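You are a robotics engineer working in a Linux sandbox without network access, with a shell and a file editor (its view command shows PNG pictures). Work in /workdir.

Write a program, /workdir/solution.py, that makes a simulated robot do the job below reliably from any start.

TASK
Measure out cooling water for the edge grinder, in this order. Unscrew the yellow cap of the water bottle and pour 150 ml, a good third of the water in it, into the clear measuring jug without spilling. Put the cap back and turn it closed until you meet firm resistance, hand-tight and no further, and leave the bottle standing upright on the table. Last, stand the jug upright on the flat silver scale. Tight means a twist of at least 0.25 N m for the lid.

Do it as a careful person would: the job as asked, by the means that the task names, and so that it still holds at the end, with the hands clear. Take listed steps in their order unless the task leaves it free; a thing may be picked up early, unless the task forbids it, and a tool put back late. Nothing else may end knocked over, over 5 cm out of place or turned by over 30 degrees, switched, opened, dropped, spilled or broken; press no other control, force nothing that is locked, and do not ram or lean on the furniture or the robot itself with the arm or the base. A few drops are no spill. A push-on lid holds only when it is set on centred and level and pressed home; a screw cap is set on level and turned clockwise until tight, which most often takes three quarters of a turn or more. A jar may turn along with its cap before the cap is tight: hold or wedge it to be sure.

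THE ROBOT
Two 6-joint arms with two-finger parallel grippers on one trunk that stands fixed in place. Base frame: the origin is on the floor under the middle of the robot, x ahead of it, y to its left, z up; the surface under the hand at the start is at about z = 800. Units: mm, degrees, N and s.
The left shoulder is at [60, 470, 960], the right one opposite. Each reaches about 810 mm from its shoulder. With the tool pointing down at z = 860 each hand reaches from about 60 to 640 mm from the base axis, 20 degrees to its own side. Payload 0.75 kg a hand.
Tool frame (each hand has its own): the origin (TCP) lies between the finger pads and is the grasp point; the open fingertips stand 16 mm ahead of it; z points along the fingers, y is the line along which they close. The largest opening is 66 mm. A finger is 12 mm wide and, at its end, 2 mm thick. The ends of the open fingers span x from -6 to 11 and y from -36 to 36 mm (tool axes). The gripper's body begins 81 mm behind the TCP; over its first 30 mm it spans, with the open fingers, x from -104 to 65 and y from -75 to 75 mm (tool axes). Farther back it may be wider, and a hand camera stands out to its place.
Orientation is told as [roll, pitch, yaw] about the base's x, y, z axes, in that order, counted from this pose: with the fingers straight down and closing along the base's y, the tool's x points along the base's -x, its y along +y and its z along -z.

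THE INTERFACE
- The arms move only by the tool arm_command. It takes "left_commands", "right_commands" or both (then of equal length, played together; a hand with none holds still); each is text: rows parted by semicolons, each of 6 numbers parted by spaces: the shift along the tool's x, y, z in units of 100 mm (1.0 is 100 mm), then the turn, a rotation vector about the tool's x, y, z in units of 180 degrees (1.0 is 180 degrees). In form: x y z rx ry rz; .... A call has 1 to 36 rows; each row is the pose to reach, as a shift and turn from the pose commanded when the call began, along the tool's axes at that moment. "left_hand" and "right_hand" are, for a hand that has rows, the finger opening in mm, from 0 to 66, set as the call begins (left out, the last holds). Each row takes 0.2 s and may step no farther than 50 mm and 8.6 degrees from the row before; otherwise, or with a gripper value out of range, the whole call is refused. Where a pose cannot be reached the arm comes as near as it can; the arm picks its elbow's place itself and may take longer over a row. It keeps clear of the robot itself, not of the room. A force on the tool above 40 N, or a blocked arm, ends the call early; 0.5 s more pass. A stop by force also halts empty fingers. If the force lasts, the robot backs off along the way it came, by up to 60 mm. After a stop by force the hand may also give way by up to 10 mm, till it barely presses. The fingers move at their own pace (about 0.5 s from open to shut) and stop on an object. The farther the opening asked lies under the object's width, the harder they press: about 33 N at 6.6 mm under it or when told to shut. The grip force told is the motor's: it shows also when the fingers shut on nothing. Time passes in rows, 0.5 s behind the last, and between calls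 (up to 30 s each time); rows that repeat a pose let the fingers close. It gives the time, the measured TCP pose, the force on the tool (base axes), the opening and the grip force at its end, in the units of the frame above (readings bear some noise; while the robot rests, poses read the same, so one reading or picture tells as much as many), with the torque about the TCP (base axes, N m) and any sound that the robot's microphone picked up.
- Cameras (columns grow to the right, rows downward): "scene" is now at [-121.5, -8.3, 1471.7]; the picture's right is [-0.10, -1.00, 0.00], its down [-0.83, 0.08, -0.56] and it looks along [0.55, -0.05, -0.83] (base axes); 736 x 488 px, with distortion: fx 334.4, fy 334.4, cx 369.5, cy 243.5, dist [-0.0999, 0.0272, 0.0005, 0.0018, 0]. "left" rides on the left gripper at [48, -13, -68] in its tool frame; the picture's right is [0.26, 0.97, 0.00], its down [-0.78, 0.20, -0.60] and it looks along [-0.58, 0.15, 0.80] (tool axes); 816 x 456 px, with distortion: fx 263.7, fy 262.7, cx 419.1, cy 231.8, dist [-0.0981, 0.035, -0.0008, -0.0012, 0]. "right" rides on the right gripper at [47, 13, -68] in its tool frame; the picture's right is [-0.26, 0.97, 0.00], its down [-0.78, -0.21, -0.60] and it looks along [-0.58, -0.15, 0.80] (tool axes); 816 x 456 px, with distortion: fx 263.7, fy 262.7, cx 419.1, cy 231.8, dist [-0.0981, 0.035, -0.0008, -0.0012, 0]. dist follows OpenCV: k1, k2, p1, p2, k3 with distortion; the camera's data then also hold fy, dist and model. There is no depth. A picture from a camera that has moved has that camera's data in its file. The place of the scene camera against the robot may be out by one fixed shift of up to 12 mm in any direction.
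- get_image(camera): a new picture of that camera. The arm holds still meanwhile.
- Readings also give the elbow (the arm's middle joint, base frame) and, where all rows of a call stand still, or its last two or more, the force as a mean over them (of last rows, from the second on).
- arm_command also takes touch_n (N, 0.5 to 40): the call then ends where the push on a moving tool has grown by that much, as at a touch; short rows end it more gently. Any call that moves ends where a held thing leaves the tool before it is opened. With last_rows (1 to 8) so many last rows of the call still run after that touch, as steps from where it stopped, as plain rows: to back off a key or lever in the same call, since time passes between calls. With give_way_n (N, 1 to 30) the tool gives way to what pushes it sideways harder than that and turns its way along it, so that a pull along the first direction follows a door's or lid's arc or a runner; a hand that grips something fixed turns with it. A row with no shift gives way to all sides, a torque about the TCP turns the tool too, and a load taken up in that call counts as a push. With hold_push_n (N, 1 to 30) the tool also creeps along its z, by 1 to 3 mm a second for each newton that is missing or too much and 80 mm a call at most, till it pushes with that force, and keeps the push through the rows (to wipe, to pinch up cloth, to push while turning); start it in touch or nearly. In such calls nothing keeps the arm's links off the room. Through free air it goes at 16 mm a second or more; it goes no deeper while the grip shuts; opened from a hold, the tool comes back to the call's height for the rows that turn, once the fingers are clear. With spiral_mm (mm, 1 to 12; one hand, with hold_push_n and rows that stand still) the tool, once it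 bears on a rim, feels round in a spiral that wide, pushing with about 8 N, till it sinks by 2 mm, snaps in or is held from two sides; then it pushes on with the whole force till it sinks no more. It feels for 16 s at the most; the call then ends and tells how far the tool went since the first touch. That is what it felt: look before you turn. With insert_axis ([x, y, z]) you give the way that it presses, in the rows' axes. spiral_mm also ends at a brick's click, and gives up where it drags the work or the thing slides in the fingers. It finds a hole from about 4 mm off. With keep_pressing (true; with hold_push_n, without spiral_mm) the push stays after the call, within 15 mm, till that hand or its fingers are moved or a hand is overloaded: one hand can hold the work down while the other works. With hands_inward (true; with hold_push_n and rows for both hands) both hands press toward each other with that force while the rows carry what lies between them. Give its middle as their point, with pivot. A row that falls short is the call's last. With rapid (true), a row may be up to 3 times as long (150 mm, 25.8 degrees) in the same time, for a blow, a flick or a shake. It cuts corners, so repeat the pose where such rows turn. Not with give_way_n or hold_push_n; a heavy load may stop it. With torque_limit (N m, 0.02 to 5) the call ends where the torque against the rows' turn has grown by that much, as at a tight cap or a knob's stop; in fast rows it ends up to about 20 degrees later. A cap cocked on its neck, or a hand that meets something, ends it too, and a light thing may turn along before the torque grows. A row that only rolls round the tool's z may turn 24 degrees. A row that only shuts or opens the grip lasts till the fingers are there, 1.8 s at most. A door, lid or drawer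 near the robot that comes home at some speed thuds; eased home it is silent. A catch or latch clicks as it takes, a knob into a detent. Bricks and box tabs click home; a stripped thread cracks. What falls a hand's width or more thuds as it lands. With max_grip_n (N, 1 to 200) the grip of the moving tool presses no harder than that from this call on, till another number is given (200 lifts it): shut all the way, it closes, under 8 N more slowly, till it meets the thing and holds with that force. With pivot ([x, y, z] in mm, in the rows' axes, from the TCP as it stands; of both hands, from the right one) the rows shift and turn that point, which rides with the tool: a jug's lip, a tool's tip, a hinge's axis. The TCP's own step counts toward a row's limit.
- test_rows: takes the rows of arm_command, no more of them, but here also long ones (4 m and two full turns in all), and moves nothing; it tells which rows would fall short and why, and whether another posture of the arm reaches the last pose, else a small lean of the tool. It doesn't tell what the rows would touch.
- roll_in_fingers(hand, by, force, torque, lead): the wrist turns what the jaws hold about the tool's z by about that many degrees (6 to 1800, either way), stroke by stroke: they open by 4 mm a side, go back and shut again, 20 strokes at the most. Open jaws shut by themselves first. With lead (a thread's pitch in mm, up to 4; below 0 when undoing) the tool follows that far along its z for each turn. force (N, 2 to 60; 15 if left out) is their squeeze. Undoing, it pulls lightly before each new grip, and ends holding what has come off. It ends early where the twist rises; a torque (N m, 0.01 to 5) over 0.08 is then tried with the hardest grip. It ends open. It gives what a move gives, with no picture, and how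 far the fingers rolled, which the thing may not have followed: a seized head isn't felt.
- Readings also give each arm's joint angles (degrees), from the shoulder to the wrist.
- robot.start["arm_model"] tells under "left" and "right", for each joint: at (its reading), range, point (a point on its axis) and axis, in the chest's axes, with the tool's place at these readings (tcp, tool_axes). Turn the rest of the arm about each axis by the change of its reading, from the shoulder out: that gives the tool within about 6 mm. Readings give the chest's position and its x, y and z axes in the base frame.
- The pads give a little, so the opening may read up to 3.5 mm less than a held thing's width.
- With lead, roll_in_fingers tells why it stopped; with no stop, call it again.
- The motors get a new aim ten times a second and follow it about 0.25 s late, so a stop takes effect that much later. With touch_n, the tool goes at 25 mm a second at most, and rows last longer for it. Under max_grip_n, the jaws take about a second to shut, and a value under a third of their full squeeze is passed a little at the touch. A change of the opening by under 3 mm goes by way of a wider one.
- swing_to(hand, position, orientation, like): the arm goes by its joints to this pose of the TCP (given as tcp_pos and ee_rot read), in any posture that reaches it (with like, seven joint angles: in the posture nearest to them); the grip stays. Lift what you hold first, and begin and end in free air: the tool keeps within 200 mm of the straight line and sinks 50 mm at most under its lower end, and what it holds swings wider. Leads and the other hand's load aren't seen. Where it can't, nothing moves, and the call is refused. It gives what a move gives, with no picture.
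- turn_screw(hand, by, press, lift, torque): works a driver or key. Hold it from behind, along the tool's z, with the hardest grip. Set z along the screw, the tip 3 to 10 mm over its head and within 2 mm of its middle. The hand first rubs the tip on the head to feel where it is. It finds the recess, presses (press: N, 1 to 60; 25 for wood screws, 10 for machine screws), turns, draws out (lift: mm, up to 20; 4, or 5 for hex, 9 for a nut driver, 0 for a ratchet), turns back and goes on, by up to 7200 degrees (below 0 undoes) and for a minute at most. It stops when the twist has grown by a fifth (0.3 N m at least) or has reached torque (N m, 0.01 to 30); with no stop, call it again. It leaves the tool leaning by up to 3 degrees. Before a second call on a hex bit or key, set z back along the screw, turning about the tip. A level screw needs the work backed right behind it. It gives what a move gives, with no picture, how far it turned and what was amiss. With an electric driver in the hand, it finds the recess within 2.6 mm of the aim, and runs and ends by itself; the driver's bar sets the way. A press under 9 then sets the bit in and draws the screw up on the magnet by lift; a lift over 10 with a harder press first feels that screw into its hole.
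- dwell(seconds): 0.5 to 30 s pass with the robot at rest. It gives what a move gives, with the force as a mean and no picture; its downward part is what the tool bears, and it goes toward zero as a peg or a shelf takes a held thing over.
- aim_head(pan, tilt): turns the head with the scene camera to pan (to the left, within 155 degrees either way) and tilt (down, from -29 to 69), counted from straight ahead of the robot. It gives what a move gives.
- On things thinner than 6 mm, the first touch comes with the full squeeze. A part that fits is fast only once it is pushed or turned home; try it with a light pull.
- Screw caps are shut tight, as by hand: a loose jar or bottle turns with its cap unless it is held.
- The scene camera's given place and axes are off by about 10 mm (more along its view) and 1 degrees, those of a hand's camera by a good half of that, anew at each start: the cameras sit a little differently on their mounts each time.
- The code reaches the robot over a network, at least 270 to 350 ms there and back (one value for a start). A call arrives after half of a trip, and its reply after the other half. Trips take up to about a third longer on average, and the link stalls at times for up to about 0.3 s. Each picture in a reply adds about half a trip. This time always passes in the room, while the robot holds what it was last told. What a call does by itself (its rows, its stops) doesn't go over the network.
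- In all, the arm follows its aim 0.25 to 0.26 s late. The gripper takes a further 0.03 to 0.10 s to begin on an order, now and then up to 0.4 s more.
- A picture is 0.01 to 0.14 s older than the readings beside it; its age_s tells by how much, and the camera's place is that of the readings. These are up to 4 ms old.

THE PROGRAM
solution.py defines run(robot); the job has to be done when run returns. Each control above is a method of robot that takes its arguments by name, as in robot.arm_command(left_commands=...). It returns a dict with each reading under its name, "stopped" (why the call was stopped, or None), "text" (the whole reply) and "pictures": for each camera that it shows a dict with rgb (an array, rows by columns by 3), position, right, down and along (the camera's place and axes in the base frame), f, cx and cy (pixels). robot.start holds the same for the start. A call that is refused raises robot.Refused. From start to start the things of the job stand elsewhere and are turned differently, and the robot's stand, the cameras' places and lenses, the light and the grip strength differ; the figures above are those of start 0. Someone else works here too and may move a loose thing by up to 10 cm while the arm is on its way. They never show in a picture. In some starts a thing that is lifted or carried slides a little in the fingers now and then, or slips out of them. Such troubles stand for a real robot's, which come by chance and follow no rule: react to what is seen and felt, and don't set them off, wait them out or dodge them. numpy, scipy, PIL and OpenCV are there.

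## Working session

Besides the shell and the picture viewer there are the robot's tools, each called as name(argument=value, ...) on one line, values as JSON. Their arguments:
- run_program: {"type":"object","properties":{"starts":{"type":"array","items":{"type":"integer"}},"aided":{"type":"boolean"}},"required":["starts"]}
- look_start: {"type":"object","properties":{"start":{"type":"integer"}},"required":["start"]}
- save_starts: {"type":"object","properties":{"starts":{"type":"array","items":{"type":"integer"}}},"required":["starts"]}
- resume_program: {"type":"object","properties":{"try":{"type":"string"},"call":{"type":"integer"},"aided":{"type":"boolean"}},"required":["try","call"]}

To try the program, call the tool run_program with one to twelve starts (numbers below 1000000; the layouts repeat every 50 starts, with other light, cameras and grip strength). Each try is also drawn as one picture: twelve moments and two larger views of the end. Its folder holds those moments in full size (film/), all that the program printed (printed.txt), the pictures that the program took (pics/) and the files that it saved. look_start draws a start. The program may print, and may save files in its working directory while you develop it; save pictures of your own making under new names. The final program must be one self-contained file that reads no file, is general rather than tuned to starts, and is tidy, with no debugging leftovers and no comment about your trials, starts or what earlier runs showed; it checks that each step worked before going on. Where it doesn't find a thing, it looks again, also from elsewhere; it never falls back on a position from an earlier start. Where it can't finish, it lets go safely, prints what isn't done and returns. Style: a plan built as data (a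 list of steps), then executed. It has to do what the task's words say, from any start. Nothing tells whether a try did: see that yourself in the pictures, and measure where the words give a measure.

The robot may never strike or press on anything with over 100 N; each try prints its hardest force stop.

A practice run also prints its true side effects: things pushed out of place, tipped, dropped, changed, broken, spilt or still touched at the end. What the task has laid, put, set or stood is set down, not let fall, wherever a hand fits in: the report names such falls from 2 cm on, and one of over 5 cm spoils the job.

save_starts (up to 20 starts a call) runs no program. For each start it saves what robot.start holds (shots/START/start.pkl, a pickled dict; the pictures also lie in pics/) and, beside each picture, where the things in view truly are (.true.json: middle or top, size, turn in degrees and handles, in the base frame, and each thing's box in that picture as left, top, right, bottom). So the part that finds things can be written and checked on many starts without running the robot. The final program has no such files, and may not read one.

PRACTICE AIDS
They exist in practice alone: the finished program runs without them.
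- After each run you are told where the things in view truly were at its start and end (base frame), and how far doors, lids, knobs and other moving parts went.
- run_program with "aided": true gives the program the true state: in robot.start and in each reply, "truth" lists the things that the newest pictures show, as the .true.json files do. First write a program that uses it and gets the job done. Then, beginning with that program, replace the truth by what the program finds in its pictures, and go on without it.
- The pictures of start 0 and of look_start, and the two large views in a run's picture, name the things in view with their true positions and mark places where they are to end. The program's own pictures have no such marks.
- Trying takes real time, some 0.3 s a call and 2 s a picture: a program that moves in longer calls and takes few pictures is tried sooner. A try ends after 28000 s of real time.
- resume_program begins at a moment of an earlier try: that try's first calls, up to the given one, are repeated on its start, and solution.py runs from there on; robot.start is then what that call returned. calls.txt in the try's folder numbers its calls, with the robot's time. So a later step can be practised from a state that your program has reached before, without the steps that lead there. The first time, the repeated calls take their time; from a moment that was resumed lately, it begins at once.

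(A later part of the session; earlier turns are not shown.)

```bash
cd /workdir && cat dev/s2_see.py dev/s2b_find.py
```

```text
# ---------------------------------------------------------------- pictures

def blur(image, sigma):
    return cv2.GaussianBlur(image, (0, 0), sigma)


def blur_within(image, mask, sigma):
    return blur(image * mask, sigma) / np.maximum(blur(mask, sigma), 1e-3)


def shrunk(mask, size):
    return cv2.erode(mask.astype(np.float32), np.ones((size, size), np.uint8))


def sample(image, pixels):
    return map_coordinates(image, [pixels[..., 1], pixels[..., 0]], order=1, mode="nearest")


class View:
    """A picture with the pose of its camera (axes: right, down, along)."""

    def __init__(self, picture, pose=None):
        self.picture = picture
        self.rgb = picture["rgb"]
        axes = np.column_stack([picture["right"], picture["down"], picture["along"]])
        self.pose = pose or Pose(picture["position"], turn(turn_vector(axes)))
        self.focal = np.array([picture["f"], picture.get("fy", picture["f"])], float)
        self.centre = np.array([picture["cx"], picture["cy"]], float)
        self.dist = np.array(picture.get("dist", np.zeros(5)), float)

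    def seen_from(self, pose):
        return View(self.picture, pose)

    def reduced(self, factor):
        """The same view with fewer pixels."""
        if factor <= 1:
            return self
        rgb = cv2.resize(self.rgb, None, fx=1 / factor, fy=1 / factor, interpolation=cv2.INTER_AREA)
        (f, fy), (cx, cy) = self.focal / factor, (self.centre + 0.5) / factor - 0.5
        return View(dict(self.picture, rgb=rgb, f=f, fy=fy, cx=cx, cy=cy), self.pose)

    def distort(self, xy):
        k1, k2, p1, p2, k3 = self.dist
        x, y = xy[..., 0], xy[..., 1]
        r2 = x * x + y * y
        gain = 1 + r2 * (k1 + r2 * (k2 + r2 * k3))
        return np.stack([x * gain + 2 * p1 * x * y + p2 * (r2 + 2 * x * x),
                         y * gain + 2 * p2 * x * y + p1 * (r2 + 2 * y * y)], -1)

    def project(self, points):
        local = self.pose.inverse() @ points
        xy = np.clip(local[..., :2] / np.maximum(local[..., 2:], 1e-3), -4, 4)
        return self.centre + self.focal * self.distort(xy)

    def rays(self, pixels):
        xy = seen = (np.asarray(pixels, float) - self.centre) / self.focal
        for _ in range(12):
            xy = xy + 0.7 * (seen - self.distort(xy))
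        return unit(np.concatenate([xy, np.ones_like(xy[..., :1])], -1)) @ self.pose.R.T

    def on_level(self, pixels, z):
        rays = self.rays(pixels)
        return self.pose.p + rays * (z - self.pose.p[2]) / rays[..., 2:]

    def inside(self, pixels, border=3):
        return ((pixels > border) & (pixels < np.array(self.rgb.shape[1::-1]) - 1 - border)).all(-1)

    def plan(self, grid, z):
        """The picture laid onto a level grid at height z, and where it shows lit things."""
        pixels = self.project(grid.points(z, fine=2)).astype(np.float32)
        image = cv2.remap(self.rgb.astype(np.float32), pixels[..., 0], pixels[..., 1], cv2.INTER_CUBIC)
        image = blur(image.clip(0), 0.9)[::2, ::2]
        light = image.mean(2)
        return image, shrunk((light > min(62, 0.5 * np.percentile(light, 80))) & (image.max(2) < 250), 5)


class Grid:
    """A level raster whose rows run along x and whose columns run along y."""

    def __init__(self, low, high, step):
        self.low, self.step = np.array(low[:2], float), step
        self.shape = tuple(((np.array(high[:2]) - self.low) / step).round().astype(int))

    def place(self, cells, z):
        xy = self.low + self.step * np.asarray(cells, float)
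        return np.concatenate([xy, np.full_like(xy[..., :1], z)], -1)

    def points(self, z, fine=1):
        return self.place(np.moveaxis(np.indices(np.multiply(self.shape, fine)), 0, -1) / fine, z)


def edge_points(view, corners, counts):
    """Pixels along each side of a line through corners, with that side's normals."""
    points, normals = [], []
    for a, b, count in zip(corners, corners[1:], counts):
        line = a + (b - a) * np.linspace(0.12, 0.88, count)[:, None]
        pixels = view.project(line)
        points.append(pixels)
        normals.append(unit(view.project(line + 0.1 * unit(b - a)) - pixels)[:, ::-1] * [-1, 1])
    return np.vstack(points), np.vstack(normals)


def best_start(image, outline, starts, reach):
    """Of several parameters, those at which the image falls the most across outline(x)."""
    def contrast(x):
        points, normals = outline(x)
        return (sample(soft, points - reach * normals) - sample(soft, points + reach * normals)).clip(-30, 30).mean()

    soft = blur(image, reach / 2)
    return max(np.array(list(starts), float), key=contrast)


def fit_outline(image, outline, spread, reaches, least_step, x):
    """Fit parameters so that outline(x) lies where the image falls along the outline's normals.

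    Gives the parameters and the share of the outline's points that then lie on an edge.
    """
    for reach in reaches:
        offsets = np.arange(-reach, reach + 0.01, 0.1)
        points, normals = outline(x)
        probes = points[:, None] + offsets[:, None] * normals[:, None]
        fall = sample(image, probes - normals[:, None]) - sample(image, probes + normals[:, None])
        targets, found = points + offsets[fall.argmax(1), None] * normals, fall.max(1) > least_step

        def misses(y):
            return ((outline(y)[0] - targets) * normals).sum(1) * found

        loss = "soft_l1" if reach == reaches[0] else "cauchy"
        x = least_squares(lambda y: np.r_[misses(y) / 0.5, y / spread], x, loss=loss).x
    return x, np.mean(found & (abs(misses(x)) < 1))


# ---------------------------------------------------------------- calibration

TABLE_GRID = Grid((180, -540), (1000, 600), 2.0)
FINGERTIP = np.array([4.0, 0.0, 15.5])


def finger_edges(view, width=OPEN):
    """The outline of both fingers near their tips, in a view whose pose is given in the tool's frame."""
    edges = []
    for side in (-1, 1):
        corners = np.array([[14.0, 13.6, -11.8], [8.6, 1.2, 15.6], [8.6, 0.2, 15.6], [-1.3, 0, 15.2], [-17.8, 4.5, -31.8]])
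        corners[:, 1] = 0.45 + side * (corners[:, 1] + width / 2)
        points, normals = edge_points(view, corners, (12, 0, 8, 24))
        edges.append((points, side * normals))
    return tuple(np.vstack(part) for part in zip(*edges))


def find_mount(arm, views):
    """The camera's true seat on the hand, from where the open fingers show in its pictures."""
    darkness = -blur(np.mean([view.rgb.mean(2).clip(0, 130) for view in views], 0), 1)

    def outline(x):
        return finger_edges(views[0].seen_from(arm.mount.nudged(x)))

    shifts = np.arange(-15.0, 16, 3)
    start = best_start(darkness, outline, product(shifts, shifts, shifts[::2], [0], [0], [0]), 6)
    x, share = fit_outline(darkness, outline, np.array([8, 8, 8, 0.4, 0.4, 0.4]), (12, 5, 3), 3, start)
    if share < 0.6:
        raise Trouble(f"the {arm.name} camera does not show its fingers")
    return arm.mount.nudged(x)


def table_grain(view):
    """The felt's grain in a view, laid onto the table and of even contrast, and where it shows."""
    image, mask = view.plan(TABLE_GRID, TABLE)
    light = np.log(image.mean(2) + 5)
    grain = light - blur_within(light, mask, 3)
    return grain * mask / np.sqrt(blur_within(grain * grain, mask, 4) + 1e-5), mask


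def match_grain(grain, reference, reach, least, half=16):
    """Pairs of grid cells at which two pictures of the table show the same patch."""
    pairs = []
    edge = half + reach
    for i in range(edge, TABLE_GRID.shape[0] - edge, 18):
        for j in range(edge, TABLE_GRID.shape[1] - edge, 18):
            patch = np.s_[i - half:i + half + 1, j - half:j + half + 1]
            if grain[1][patch].mean() < 0.9 or reference[1][patch].mean() < 0.8:
                continue
            around = reference[0][i - edge:i + edge + 1, j - edge:j + edge + 1]
            likeness = cv2.matchTemplate(around, grain[0][patch], cv2.TM_CCORR) / (2 * half + 1) ** 2
            a, b = np.unravel_index(likeness.argmax(), likeness.shape)
            if likeness[a, b] > least and 0 < min(a, b) and max(a, b) < 2 * reach:
                pairs.append([[i, j], np.array([i, j]) - reach + summit(likeness, (a, b))])
    return np.array(pairs).reshape(-1, 2, 2)


def summit(values, cell):
    """The place of a peak between the cells of an array."""
    place = np.array(cell, float)
    for axis, step in enumerate(np.eye(len(cell), dtype=int)):
        before, after = (values[tuple((cell + way * step) % values.shape)] for way in (-1, 1))
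        place[axis] += 0.5 * (before - after) / min(before + after - 2 * values[tuple(cell)], -1e-9)
    return place


def register(view, reference):
    """Place a view by the table's grain. Gives the placed view, its pixels and their table points, or None."""
    best, pairs = view, np.zeros((0, 2, 2))
    for spin in (0, 3.5, -3.5, 7, -7, 10.5, -10.5):
        spun = view.seen_from(view.pose.turned(about_z(spin)))
        found = match_grain(table_grain(spun), reference, 30, 0.2)
        if len(found) >= 8:
            agreed = cv2.findHomography(found[:, 0].copy(), found[:, 1].copy(), cv2.RANSAC, 1.5)[1].ravel() > 0
            if agreed.sum() > len(pairs):
                best, pairs = spun, found[agreed]
        if len(pairs) > 30:
            break
    for again in (False, True, True):
        if again:
            pairs = match_grain(table_grain(best), reference, 4, 0.3)
        if len(pairs) < (20 if again else 8):
            return None
        pixels, points = best.project(TABLE_GRID.place(pairs[:, 0], TABLE)), TABLE_GRID.place(pairs[:, 1], TABLE)

        def misses(x):
            return np.r_[(best.seen_from(best.pose.nudged(x)).project(points) - pixels).ravel() / 0.3, x[:3] / 30, x[3:] / 8]

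        best = best.seen_from(best.pose.nudged(least_squares(misses, np.zeros(6), loss="cauchy" if again else "soft_l1").x))
    good = norm(best.project(points) - pixels) < 0.8
    return best, pixels[good], points[good]


def calibrate(scene, arms, sightings):
    """Find the joints' offsets and the cameras' true seats; gives the scene camera's true pose.

    A sighting holds an arm, its joint readings, rays of its camera and the scene's pixels for the same table points.
    """
    def misses(x):
        eye = scene.seen_from(scene.pose.nudged(x[:6]))
        result = []
        for arm, joints, rays, scene_pixels in sightings:
            y = x[6 + 12 * arms.index(arm):][:12]
            camera = arm.forward(joints + y[:6]) @ arm.mount.nudged(y[6:], FINGERTIP)
            local = camera.inverse() @ eye.on_level(scene_pixels, TABLE)
            result.append(800 * (unit(local) - rays).ravel())
        return np.r_[np.concatenate(result), x / spread]

    spread = np.array([6, 6, 8, 0.8, 0.8, 0.8] + [1.5, 0.5, 0.7, 3, 3, 3, 0.2, 0.2, 0.2, 0.12, 0.12, 0.12] * len(arms))
    x = least_squares(misses, np.zeros(len(spread)), x_scale=spread).x
    note('calib', x[:6], x[6:18], x[18:], 'rms', misses(x).std(), len(sightings))
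    for arm, y in zip(arms, x[6:].reshape(-1, 12)):
        arm.offsets = y[:6]
        arm.goal = arm.goal + y[:6]
        arm.mount = arm.mount.nudged(y[6:], FINGERTIP)
    return scene.pose.nudged(x[:6])


# ---------------------------------------------------------------- the yellow cap and ring

def yellowness(view):
    rgb = balanced(view)
    excess = np.minimum(rgb[..., 0], 1.25 * rgb[..., 1]) - rgb[..., 2]
    return excess, excess / (rgb.max(2) + 25)


def yellow_spots(view):
    """The middle of each yellow spot, the largest first."""
    mask = cv2.morphologyEx((yellowness(view)[1] > 0.4).astype(np.uint8), cv2.MORPH_CLOSE, np.ones((3, 3), np.uint8))
    _, _, stats, middles = cv2.connectedComponentsWithStats(mask)
    areas = stats[1:, cv2.CC_STAT_AREA]
    return [middles[1 + k] for k in np.argsort(-areas) if areas[k] >= 12]


def round_outline(view, pose, profile):
    """Pixels and outward normals of the outline of a round part of the bottle."""
    circle, normals = toward(np.arange(0.0, 360, 2)), toward(np.arange(0.0, 360, 7.5))[:, :2]
    pixels = view.project(pose @ np.vstack([radius * circle + z * UP for radius, z in profile]))
    return pixels[(pixels @ normals.T).argmax(0)], normals


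def fit_yellow(view, bottle, profile, spread, least=0.42):
    """The bottle's pose, shifted so that a yellow part of it lies where the view shows it; None if it doesn't."""
    spread = np.array(spread, float)
    view = view.reduced(view.focal[0] / norm(bottle @ CAP_EDGE - view.pose.p) / 2.5)
    image = yellowness(view)[0]

    def outline(x):
        return round_outline(view, bottle.shifted(x), profile)

    shifts = [np.arange(-2 * (limit // 2), limit + 0.01, 2) for limit in np.minimum(2 * spread, [14, 14, 4])]
    x, share = fit_outline(image, outline, spread, (6, 3, 2), 10, best_start(image, outline, product(*shifts), 3))
    note('  yellow', len(profile), bottle.p + x, 'moved', x, 'share', round(share, 2))
    return bottle.shifted(x) if share > least and norm(x / spread) < 6 else None


# ---------------------------------------------------------------- the label

def label_edge(view, bottle, z, outward):
    """Pixels and outward normals of the near side of the label's lower (-1) or upper (1) edge."""
    eye = bottle.inverse() @ view.pose.p
    angles = heading_of(eye) + np.linspace(-0.9, 0.9, 30) * np.degrees(np.arccos(min(LABEL_RADIUS / norm(eye[:2]), 0.9)))
    points = bottle @ (LABEL_RADIUS * toward(angles) + z * UP)
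    pixels = view.project(points)
    normals = unit(np.gradient(pixels, axis=0))[:, ::-1] * [-1, 1]
    return pixels, normals * np.sign(((view.project(points + outward * bottle.R[:, 2]) - pixels) * normals).sum())


def fit_label(view, bottle, pivot):
    """The held bottle's pose in the tool's frame, by the blue edges of its label; None if they don't show."""
    rgb = balanced(view)
    image = 255 * (rgb[..., 2] - rgb[..., 0]) / (blur(rgb[..., 2], 1) + 25)

    def outline(x):
        edges = [label_edge(view, bottle.nudged(x, pivot), z, outward) for z, outward in ((LABEL_FOOT, -1), (LABEL_TOP, 1))]
        return tuple(np.vstack(part) for part in zip(*edges))

    starts = product(np.arange(-15, 15.1, 1.5), [0], range(-12, 13, 3), [0], range(-12, 13, 3), [0])
    x, share = max((fit_outline(image, outline, np.array([10, 1, 10, 0.01, 10, 2]), (12, 6, 3, 2), 8, first)
                    for first in (np.zeros(6), best_start(image, outline, starts, 4))), key=lambda fit: fit[1])
    note('  label', x, 'share', round(share, 2))
    return bottle.nudged(x, pivot) if share > 0.5 else None


# ---------------------------------------------------------------- the jug

RIM_GRID = Grid((170, -360), (830, 450), 1.5)
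RIM_YAWS = np.arange(0, 360, 15)


def rim_radius(angle):
    """The rim's radius at an angle from the handle; the spout lies opposite."""
    return JUG_RIM + (JUG_SPOUT - JUG_RIM) * np.exp(-(wrapped(angle - 180) / 17.7) ** 2)


def rim_kernel(yaw):
    x, y = (np.indices((109, 109)) - 54) * RIM_GRID.step
    return np.exp(-0.5 * (np.hypot(x, y) - rim_radius(heading_of([x, y]) - yaw)) ** 2).astype(np.float32)


def rim_evidence(view, z):
    """How much each cell at height z looks like a clear rim: a bright line at which the tint changes."""
    image, mask = view.plan(RIM_GRID, z)
    mask = shrunk(mask, 3)

    def evened(values, sigma):
        for _ in range(2):
            values = np.clip(values / (1.25 * blur_within(abs(values), mask, sigma) + 1e-5), -3, 3)
        return (values - blur_within(values, mask, sigma)) * mask

    light = np.log(image.mean(2) + 5)
    tint = blur_within(np.log(image + 4) @ np.float32([-0.6, 1, -0.4]), mask, 2)
    to_eye = unit((view.pose.p - RIM_GRID.points(z))[..., :2]).astype(np.float32)
    step = (np.stack(np.gradient(tint), -1) * to_eye).sum(-1)
    return evened(light - blur_within(light, mask, 1.5), 10) + 0.6 * evened(step - blur_within(step, mask, 8), 14), mask


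def find_rim(evidence, z, near=None, within=np.inf):
    """The pose of the likeliest rim (x toward the handle), and by how many standard deviations it stands out."""
    total, count = (sum(part) for part in zip(*evidence))
    kernels = [rim_kernel(yaw) for yaw in RIM_YAWS]
    seen = cv2.filter2D(count, -1, kernels[0], borderType=cv2.BORDER_CONSTANT).clip(0)
    scores = np.array([cv2.filter2D(total, -1, k, borderType=cv2.BORDER_CONSTANT) for k in kernels]) / np.sqrt(seen + 100)
    scores /= 1.48 * np.median(abs(scores[0, seen > 200]))
    allowed = 1 if near is None else norm((RIM_GRID.points(z) - near)[..., :2]) < within
    cell = np.unravel_index((scores * allowed).argmax(), scores.shape)
    return refine_rim(total, cell[1:], z), scores[cell]


def refine_rim(total, cell, z):
    angles, yaws = np.arange(0.0, 360, 2), np.arange(0.0, 360, 3)
    rims = (rim_radius(angles - yaws[:, None])[..., None] * toward(angles))[..., :2] / RIM_GRID.step
    middles = cell + np.array(list(product(np.arange(-2, 2.1, 0.4), repeat=2)))
    lengths = norm(np.gradient(rims, axis=1))
    scores = np.array([(sample(total, (middle + rims)[..., ::-1]) * lengths).sum(1) for middle in middles])
    middle, yaw = np.unravel_index(scores.argmax(), scores.shape)
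    return Pose(RIM_GRID.place(middles[middle], z), about_z(yaws[yaw]))


# ---------------------------------------------------------------- the scale and the stack of glass

def scale_pattern(yaw):
    """Where the scale shows edges from above: round its smooth plate, at its display and at its button."""
    x, y = np.tensordot(about_z(-yaw)[:2, :2], (np.indices((141, 141)) - 70) * TABLE_GRID.step, 1)
    outside = np.maximum(abs(x) - SCALE_LENGTH / 2, abs(y) - SCALE_WIDTH / 2)
    controls = (abs(x + 86) < 13) & (abs(y) < 32) | (np.hypot(x + 86, y + 55) < 10)
    return blur(np.float32(np.maximum(0.5 * (outside > 0), controls | (abs(outside) < 4))), 1.5)


def find_scale(view):
    """The pose of the scale's top (x away from the display), or None."""
    grid = Grid((100, -560), (900, 450), TABLE_GRID.step)
    light = np.log(view.plan(grid, TABLE + SCALE_HEIGHT)[0].mean(2) + 5)
    edges = np.log(blur(abs(blur(light, 0.7) - blur(light, 2)), 1.5).clip(0.003, 0.04))
    likeness = np.array([cv2.matchTemplate(edges, scale_pattern(yaw), cv2.TM_CCOEFF_NORMED) for yaw in range(0, 360, 4)])
    cell = np.unravel_index(likeness.argmax(), likeness.shape)
    place = summit(likeness, cell)
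    note('  scale', likeness[cell], likeness[30:60].max())
    return Pose(grid.place(place[1:] + 70, TABLE + SCALE_HEIGHT), about_z(4 * place[0])) if likeness[cell] > 0.55 else None


def balanced(view):
    """The picture without its colour cast."""
    rgb = view.rgb.astype(np.float32)
    lit = rgb[(rgb.min(2) > 55) & (rgb.max(2) < 240)]
    cast = np.median(lit / lit.mean(1, keepdims=True), 0) if len(lit) > 500 else np.ones(3)
    return blur(rgb / cast.astype(np.float32), 0.7)


def find_glass(view):
    """Places on the table over which green glass is piled up."""
    rgb = balanced(view)
    green = blur((rgb[..., 1] > 1.2 * rgb[..., 0] + 3).astype(np.float32), 1.5)
    places = Grid((200, -500), (900, 650), 15).points(TABLE).reshape(-1, 3)
    column = [sample(green, view.project(places + z * UP)) for z in range(10, 160, 20)]
    return places[np.min(column, 0) > 0.4]
```

```bash
cd /workdir && sed -n 1,430p dev/s3_job.py
```

```text
# ---------------------------------------------------------------- what is known of the room

BOTTLE_BALLS = np.array([[0.0, 0, z, 33] for z in range(20, 141, 15)] + [[0, 0, 160, 27], [0, 0, 180, 18], [0, 0, 202, 16]])
HANDLE_BALLS = np.array([[x, 0, z, 12] for x in (70, JUG_HANDLE - 12) for z in range(42, 119, 19)])
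JUG_BALLS = np.array([[*(toward(a) * np.interp(z, [0, 125, 145], [JUG_BASE, JUG_RIM - 1, rim_radius(a)]) + z * UP), 2]
                      for z in (25, 55, 85, 115, 130, 145) for a in range(0, 360, 10)] + list(HANDLE_BALLS))
NO_BALLS = np.zeros((0, 4))
RESTS = {"left": Pose([280, 400, 1180], tool_axes(-18, 65)), "right": Pose([280, -400, 1180], tool_axes(18, 65))}


class Job:
    """The robot, and where the things are. The bottle's and the jug's poses are those of their bases."""

    def __init__(self, robot):
        self.robot = robot
        readings = dict(robot.start, stops=0)
        self.left, self.right = self.arms = [Arm(robot, readings, name) for name in ("left", "right")]
        self.eye = self.scale = self.jug = self.stand = self.felt = None
        self.glass = NO_BALLS
        self.bottle_hold = self.cap_hold = None  # poses in the holding hand's frame
        self.hold_is_good = False
        self.leg = None  # the carry of the jug that is under way
        self.neck_shift = np.zeros(3)  # from where the left arm puts the neck to where the right camera sees it
        self.tilt_reached = 0.0

    @property
    def bottle(self):
        return self.left.pose @ self.bottle_hold if self.bottle_hold else self.stand

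    @property
    def neck(self):
        return self.bottle.shifted(self.neck_shift)

    @property
    def yellow(self):
        """The profile of what is yellow on the bottle."""
        return BARE_RING if self.cap_hold else RING_AND_CAP

    def holding(self, bottle):
        """The left hand's pose that gives the bottle this pose."""
        return bottle @ self.bottle_hold.inverse()

    def look(self, pictures=1):
        taken = [self.robot.get_image(camera="scene")["pictures"]["scene"] for _ in range(pictures)]
        return View(dict(taken[0], rgb=np.mean([picture["rgb"] for picture in taken], 0)), self.eye)

    def obstacles(self, arm, **instead):
        """What an arm has to keep clear of. The bottle and the jug may be given other poses, or None."""
        other = self.left if arm is self.right else self.right
        poses = {"bottle": self.bottle, "jug": self.jug, "other": other.pose, **instead}
        things = [placed(balls, poses[name]) for name, balls in (("bottle", BOTTLE_BALLS), ("jug", JUG_BALLS)) if poses[name]]
        return np.vstack([self.glass, other.balls(other.solve(poses["other"] or RESTS[other.name])), *things])

    def free_places(self, radius, near):
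        """Places where the bare table was seen all round, the nearest first."""
        beside = abs(self.scale.inverse() @ self.felt)[:, :2] - [SCALE_LENGTH / 2, SCALE_WIDTH / 2]
        around = self.felt[:, None] + radius * toward(np.arange(0.0, 360, 45))
        seen = (cdist(around.reshape(-1, 3), self.felt).min(1).reshape(-1, 8) < 35).all(1)
        return sorted(self.felt[seen & (norm(beside.clip(0)) > radius + 15)], key=lambda place: norm(place - near))

    def rest(self, arm):
        if norm(arm.target.p - RESTS[arm.name].p) > 20:
            arm.sweep(RESTS[arm.name])


def taken_up(arm, poses, width=OPEN, load=NO_BALLS):
    return np.vstack([balls for pose in poses for balls in (arm.balls(arm.solve(pose), width), placed(load, pose))])


def room(arm, poses, obstacles, width=OPEN, load=NO_BALLS):
    """The least gap that an arm and its load leave in these poses; far below zero where it cannot reach them."""
    for pose in poses:
        if arm.slack(pose) < 0:
            return arm.slack(pose) - 1000
    return gap(taken_up(arm, poses, width, load), obstacles)


# ---------------------------------------------------------------- finding the things

SURVEY = [(25, 380, 1170, -20, 70, -25), (45, 435, 1130, 15, 82, 40), (62, 420, 1130, 20, 55, -10), (45, 330, 1120, 0, 100, 0)]
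JUG_VIEWS = [(25, 35), (0, 45), (45, 25), (20, 55), (-25, 30), (-20, 50), (0, 25), (12, 30), (-12, 38)]


def survey_with(arm):
    """Pictures of the table from four postures, each with its joint readings."""
    taken = []
    for heading, reach, z, lean, dip, roll in SURVEY:
        axes = about_z(heading * arm.side) @ turn([-lean * arm.side, 0, 0]) @ tool_axes(0, dip, roll * arm.side)
        arm.sweep(Pose(at_height(arm.shoulder + toward(heading * arm.side) * reach, z), axes), grip=OPEN)
        arm.wait(0.5)
        taken.append((arm.look(), arm.solve(arm.pose, arm.joints)))
    arm.mount = find_mount(arm, [view for view, _ in taken])
    return taken


def find_bottle(job, views):
    """The pose of the bottle, standing on the table, or None."""
    for view in views:
        for middle in yellow_spots(view):
            guess = Pose(at_height(view.on_level(middle, TABLE + job.yellow[:, 1].mean()), TABLE))
            if norm(guess.p - job.left.shoulder) < 780:
                found = fit_yellow(view, guess, job.yellow, [7, 7, 0.01])
                if found:
                    return found
    return None


def look_for_bottle(job):
    bottle = find_bottle(job, (look() for look in (job.look, job.left.look, job.right.look)))
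    if not bottle:
        raise Trouble("the bottle is not to be seen standing on the table")
    return bottle


def look_for_jug(job, arm, expected, views=(), within=125.0):
    """The jug's pose, from these views and then from more and more of the arm's, until its rim stands out clearly."""
    rim = expected + JUG_HEIGHT * UP
    evidence = [rim_evidence(view, rim[2]) for view in views]
    for bearing, rise in JUG_VIEWS:
        direction = about_z(heading_of(arm.shoulder - rim) + arm.side * bearing) @ about_y(-rise)[:, 0]
        poses = [arm.facing(rim, rim + distance * direction) for distance in range(260, 600, 40)]
        around = job.obstacles(arm)
        pose = next((pose for pose in poses if arm.slack(pose) > 0 and pose.p[2] > 1070
                     and gap(np.vstack([arm.balls(q) for q in arm.way_to(pose)]), around) > 30), None)
        if not pose:
            continue
        arm.sweep(pose)
        evidence.append(rim_evidence(arm.look(), rim[2]))
        found, score = find_rim(evidence, rim[2], rim, within)
        note('  jug', (bearing, rise), found.p, heading_of(found.R[:, 0]), 'score', score)
        if score > 7 and norm(found.p - rim) < 8 or score > 9 and len(evidence) >= 3:
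            return found.shifted(-JUG_HEIGHT * UP)
    raise Trouble("the jug is not to be seen standing upright")


def jug_is_at(jug, views):
    """The jug's pose as the views show it, if that is next to the given one; else None."""
    rim = jug.p + JUG_HEIGHT * UP
    found, score = find_rim([rim_evidence(view, rim[2]) for view in views], rim[2], rim, 110)
    note('  jug at', found.p - rim, heading_of(found.R[:, 0]), 'score', score)
    return jug.shifted(found.p - rim) if score > 5.5 and norm(found.p - rim) < 8 else None


def find_things(job):
    for arm in job.arms:
        arm.swing(Pose([300, -480 * arm.side, 1160], tool_axes(0, 90)))
    job.robot.aim_head(pan=-8 if job.eye else 3, tilt=47)
    job.eye = None
    scene = job.look(pictures=2)
    job.eye, grain = scene.pose, table_grain(scene)
    taken, sightings, felt = [], [], []
    for arm in job.arms:
        for view, joints in survey_with(arm):
            taken.append((arm, view, joints - arm.offsets))
            placing = register(view.seen_from(arm.forward(joints) @ arm.mount), grain)
            if placing:
                view, pixels, points = placing
                some = np.linspace(0, len(pixels) - 1, 40).astype(int)
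                sightings.append((arm, joints, view.rays(pixels[some]) @ view.pose.R, scene.project(points[some])))
                felt.append(scene.project(points))
        job.rest(arm)
        if sum(sighting[0] is arm for sighting in sightings) < 3:
            raise Trouble(f"the {arm.name} camera does not recognise the table")
    job.eye = calibrate(scene, job.arms, sightings)
    views = [scene.seen_from(job.eye)] + [view.seen_from(arm.forward(q + arm.offsets) @ arm.mount) for arm, view, q in taken]
    job.felt = thinned(views[0].on_level(np.vstack(felt), TABLE), 25)
    job.glass = np.array([[x, y, TABLE + z, 16] for x, y, _ in find_glass(views[0]) for z in (60, 115, 165)]).reshape(-1, 4)
    job.scale = next(filter(None, map(find_scale, views)), None)
    job.stand = find_bottle(job, [job.look()] + views)
    if not job.scale or not job.stand:
        raise Trouble(f"the {'bottle' if job.scale else 'scale'} is not to be seen")
    rim, score = find_rim([rim_evidence(view, TABLE + JUG_HEIGHT) for view in views], TABLE + JUG_HEIGHT)
    job.jug = rim.shifted(-JUG_HEIGHT * UP)
    if score < 11:
        job.jug = look_for_jug(job, job.right, job.jug.p, [job.look(2)], within=400)
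        job.rest(job.right)
    note('found', job.stand.p, job.jug.p, heading_of(job.jug.R[:, 0]), score, job.scale.p, len(job.felt))


def check_jug(job):
    """Make sure that the jug still stands where it is thought to, or find it anew. Gives whether it did."""
    scene, before = job.look(2), job.jug
    if not jug_is_at(before, [scene]):
        found = look_for_jug(job, job.right, before.p, [scene])
        job.rest(job.right)
        if norm(found.p - before.p) > 8:
            job.jug = found
    return job.jug is before


# ---------------------------------------------------------------- the bottle

BOTTLE_GRIP = np.array([0.0, 0.0, 100.0])
BOTTLE_GRASP = Pose(BOTTLE_GRIP + [3, 0, 0], tool_axes(0, 0))
BOTTLE_PASS = Pose(BOTTLE_GRIP + [11, 0, 0], tool_axes(0, 0))  # deeper in, the open fingers stand wider apart
WORKING_HEIGHT = 100.0
FULL_WEIGHT, NEWTON_PER_ML = 4.3, 0.00981


def best_side(job, place):
    """An upright bottle's pose at a place, turned to where the left hand best gets at it, and the room there."""
    arm = job.left
    options, around = [], job.obstacles(arm, bottle=None, other=None)
    for veer in sorted(range(-80, 81, 10), key=abs):
        bottle = Pose(place, about_z(heading_of(place - arm.shoulder) + veer))
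        poses = [bottle @ BOTTLE_GRASP] + [bottle.shifted(z * UP) @ BOTTLE_PASS for z in (0, 60, 120, 185)]
        wrist_flipped = any(arm.solve(pose)[4] > 0 for pose in poses)
        spare = -2000 if wrist_flipped else room(arm, poses, around)
        options.append((min(spare, 20) - 0.1 * abs(veer), bottle, spare))
        if spare > 20:
            break
    return max(options, key=lambda option: option[0])[1:]


def close_in_on_bottle(job):
    """Bring the open left fingers round the cap; False if the bottle or the jug is no longer where it was."""
    arm = job.left
    job.stand, spare = best_side(job, job.stand.p)
    note('side', heading_of(job.stand.R[:, 0]) - heading_of(job.stand.p - arm.shoulder), spare)
    if spare < 0:
        raise Trouble("there is no room to take the bottle")
    axes = job.stand.R @ tool_axes(0, 50)
    arm.sweep(Pose(job.stand @ [0, 0, MOUTH] - 75 * axes[:, 2], axes), grip=OPEN)
    seen = fit_yellow(arm.look(), job.stand, job.yellow, [5, 5, 0.5], least=0.35)
    if not seen:
        return False
    arm.sweep(seen.shifted(185 * UP) @ BOTTLE_PASS)
    arm.move(seen.shifted(135 * UP) @ BOTTLE_PASS, mm=10)
    if not job.cap_hold:
        seen = fit_yellow(arm.look(), seen, RING_AND_CAP, [1.5, 1.5, 0.7], least=0.25) and seen
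    if not (seen and check_jug(job)):
        arm.move(arm.target.shifted(60 * UP))
        return False
    job.stand = Pose(at_height(seen.p, TABLE), seen.R)
    return True


def holds_bottle(arm):
    return 12 < arm.width < 64


def note_hold(job):
    """See how the bottle sits in the left fingers now. Gives whether it sits well."""
    arm, seen = job.left, None
    if not holds_bottle(arm):
        raise Trouble("the bottle slipped out of the fingers")
    if arm.width > 50:
        holds = (BOTTLE_GRASP.inverse(), job.bottle_hold)
        seen = next(filter(None, (fit_label(arm.look().seen_from(arm.mount), hold, hold @ BOTTLE_GRIP) for hold in holds)), None)
    job.bottle_hold = seen or job.bottle_hold
    job.hold_is_good = bool(seen) and (seen @ BOTTLE_GRASP).distance(Pose([0, 0, 0])) < 28
    return job.hold_is_good


def grip_bottle(job):
    """Come down round the bottle from its cap, shut the fingers, and lift it."""
    arm, grasp = job.left, job.stand @ BOTTLE_GRASP
    arm.move(job.stand.shifted(85 * UP) @ BOTTLE_PASS, mm=8)
    arm.settle(arm.target, mm=1.5, tries=2)
    arm.move(job.stand @ BOTTLE_PASS, grasp, mm=6)
    arm.grip(0)
    tell(arm, 'grip')
    if not holds_bottle(arm):
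        raise Trouble("the fingers missed the bottle")
    job.bottle_hold = arm.pose.inverse() @ job.stand
    arm.load = FULL_WEIGHT - NEWTON_PER_ML * WANTED_ML * (job.tilt_reached > 0)
    arm.move(grasp.shifted(WORKING_HEIGHT * UP), mm=7)
    note_hold(job); truth('water bottle')


def take_bottle(job):
    """Have the bottle well in the left hand; where it has slid far in the fingers, put it down and take it anew."""
    for _ in range(6):
        if job.bottle_hold and job.hold_is_good:
            return
        if job.bottle_hold:
            set_bottle_down(job)
        job.rest(job.left)
        job.stand = look_for_bottle(job)
        if close_in_on_bottle(job):
            grip_bottle(job)
    raise Trouble("the bottle could not be taken")


def arc(pivot, start, end, bow):
    """Poses that lead from start to end round an upright axis, bowed in toward it."""
    swing = wrapped(heading_of(end.p - pivot) - heading_of(start.p - pivot))
    unswung = end.turned(about_z(-swing), pivot)
    change = np.r_[unswung.p - start.p, turn_vector(unswung.R @ start.R.T)]
    inward = bow * toward(heading_of(pivot - start.p))
    return [start.nudged(share * change).shifted(np.sin(np.pi * share) * inward).turned(about_z(share * swing), pivot)
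            for share in np.linspace(0, 1, len(start.line_to(end, 16, 4)) + 1 + bow // 10)]


def carry_bottle(job, bottle):
    """Carry the upright bottle to a pose, no higher than what is in the way asks for."""
    arm = job.left
    here, there = arm.target, job.holding(bottle)
    load, around = placed(BOTTLE_BALLS, job.bottle_hold), job.obstacles(arm, bottle=None)
    options = []
    for rise, bow in product(range(0, 140, 15), (0, 50, 100)):
        z = max(here.p[2], there.p[2]) + rise
        way = arc(arm.shoulder, *(Pose(at_height(pose.p, z), pose.R) for pose in (here, there)), bow)
        if not options or all(arm.slack(pose) > -3 for pose in way):
            options.append((gap(taken_up(arm, way, arm.width, load), around), way))
            if options[-1][0] > 22:
                break
    spare, way = max(options, key=lambda option: option[0])
    note('carry', way[0].p[2], spare, bow)
    if spare < 0:
        raise Trouble("there is no room to carry the bottle")
    arm.move(*way, there, mm=20)
    if note_hold(job) and job.holding(bottle).distance(there) > 5:
        arm.move(job.holding(bottle), mm=4, degrees=1.5)


def present_bottle(job):
    """Hold the bottle upright where the right hand can work on it from above."""
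    arm = job.left
    places = [np.array([x, y, TABLE + WORKING_HEIGHT + z]) for z in (0, 25) for y in (-140, -110, -170) for x in (270, 240, 210, 310)]
    poses = [Pose(place, about_z(heading_of(place - arm.shoulder))) for place in places]
    for _ in range(3):
        take_bottle(job)
        load, around = placed(BOTTLE_BALLS, job.bottle_hold), job.obstacles(arm, bottle=None, other=None)
        carry_bottle(job, max(poses, key=lambda pose: min(35, room(arm, [job.holding(pose)], around, load=load))))
        tell(arm, 'station'); truth('water bottle')
        if job.hold_is_good:
            return
    raise Trouble("the bottle does not stay put in the fingers")


def place_for_bottle(job):
    """Where to stand the bottle: near where it stood, with room for the hand, and out of the jug's way."""
    options, start, end = [], job.jug.p, at_height(job.scale @ PAN, TABLE)
    legs = plan_legs(job, bottle=None)
    way = np.vstack([[*start, JUG_HANDLE], [*end, JUG_HANDLE]] + [leg.balls() for leg in legs])
    for place in [job.stand.p] + job.free_places(40, job.stand.p)[:70]:
        clear = min(gap(placed(BOTTLE_BALLS, Pose(place)), balls) for balls in (way, job.obstacles(job.left, bottle=None, other=None)))
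        if clear > 15 or not options:
            bottle, spare = best_side(job, place)
            options.append((min(clear, 35) + 2 * min(spare, 20) - 0.03 * norm(place - job.stand.p), bottle))
            if clear > 35 and spare > 20:
                break
    return max(options, key=lambda option: option[0])[1]


def set_down(arm, pose):
    """Lower a load to a pose, and on until it holds the hand up."""
    arm.move(pose, mm=2.5)
    arm.load = 0.0
    for depth in range(5, 100, 6):
        arm.move(pose.shifted(-depth * UP), mm=2)
        tell(arm, 'down')
        if arm.pose.p[2] > arm.target.p[2] + 2.5:
            return
    raise Trouble(f"nothing takes the {arm.name} hand's load")


def set_bottle_down(job):
    """Stand the bottle on the table and leave it. One that has slid is taken to hang as low as the opening allows."""
    arm = job.left
    if not job.hold_is_good:
        sunk = np.interp(arm.width, [36, 50, 56], [110, 65, 45])
        job.bottle_hold = BOTTLE_GRASP.inverse() @ Pose(-sunk * UP)
    if norm((arm.target.p - job.stand.p)[:2]) > 25:
        check_jug(job)
        job.stand = place_for_bottle(job)
        carry_bottle(job, job.stand.shifted((22 if job.hold_is_good else 35) * UP))
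    set_down(arm, job.holding(job.stand))
    job.bottle_hold = None; arm.look(); truth('water bottle')
    arm.grip(OPEN)
    clear = job.stand.shifted(200 * UP) @ BOTTLE_PASS
    arm.move(Pose(at_height(clear.p, arm.target.p[2] + 8), clear.R), clear, mm=9)
    job.rest(arm)


def stand_bottle(job):
    if job.bottle_hold:
        set_bottle_down(job)
    job.stand = look_for_bottle(job); truth('water bottle', 'lid')


# ---------------------------------------------------------------- the cap

CAP_GRASP, CAP_OPENING = 213.0, 52.0
CAP_IN_HAND = Pose([0, 0.4, CAP_GRASP], np.diag([1.0, -1.0, -1.0]))
ON_THREAD, ON_MOUTH = 3.8, 10.0  # how far above its closed place the loose cap rests
STROKE = 160.0
FIRM_TWIST, LEAST_TWIST = 0.38, 0.29  # N m


def over_bottle(job, height, roll, aside=0.0):
    """The right hand's pose on the bottle's axis, pointing down at it; or aside, with the camera nearer the axis."""
    place = job.neck @ [0, 0, height]
    axes = tool_axes(heading_of(place - job.right.shoulder), 90, roll + job.right.offsets[5])
    return Pose(place, turn_onto(UP, job.neck.R[:, 2]) @ axes) @ Pose([-aside, 0, 0])


def holds_cap(arm):
    return 25 < arm.width < 36


def sight_neck(job, stops, aside):
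    """Look down at the neck from these heights and rolls, and note where the lines of sight cross."""
    height_spread = 0.01 if job.cap_hold else 5  # the bare ring's height shows poorly; it is known from the cap's
    weights = np.diag(1 / np.square([30, 30, height_spread]))
    total = weights @ job.neck_shift
    for height, roll in stops:
        job.right.sweep(over_bottle(job, MOUTH + height, roll, aside))
        view = job.right.look()
        seen = fit_yellow(view, job.neck, job.yellow, [7, 7, 2], least=0.35)
        if not seen:
            raise Trouble("the bottle's neck is not to be seen")
        sight = unit(seen @ (job.yellow[:, 1].mean() * UP) - view.pose.p)
        across = (np.eye(3) - 0.98 * np.outer(sight, sight)) / 0.5 ** 2
        weights, total = weights + across, total + across @ (seen.p - job.bottle.p)
        job.neck_shift = np.linalg.solve(weights, total)
        note('neck shift', seen.p - job.bottle.p, job.neck_shift, 'axis', job.neck.R[:, 2] * 57.3)


def grip_cap(job, roll):
    arm = job.right
    arm.sweep(over_bottle(job, MOUTH + 65, 0, 15), CAP_OPENING)
    sight_neck(job, [(45, 0), (32, roll)], 15)
    arm.move(over_bottle(job, MOUTH + 28, roll), mm=6)
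    arm.move(over_bottle(job, CAP_GRASP, roll), mm=4)
    arm.settle(over_bottle(job, CAP_GRASP, roll))
    arm.grip(0)
    tell(arm, 'cap')
    if not holds_cap(arm):
```

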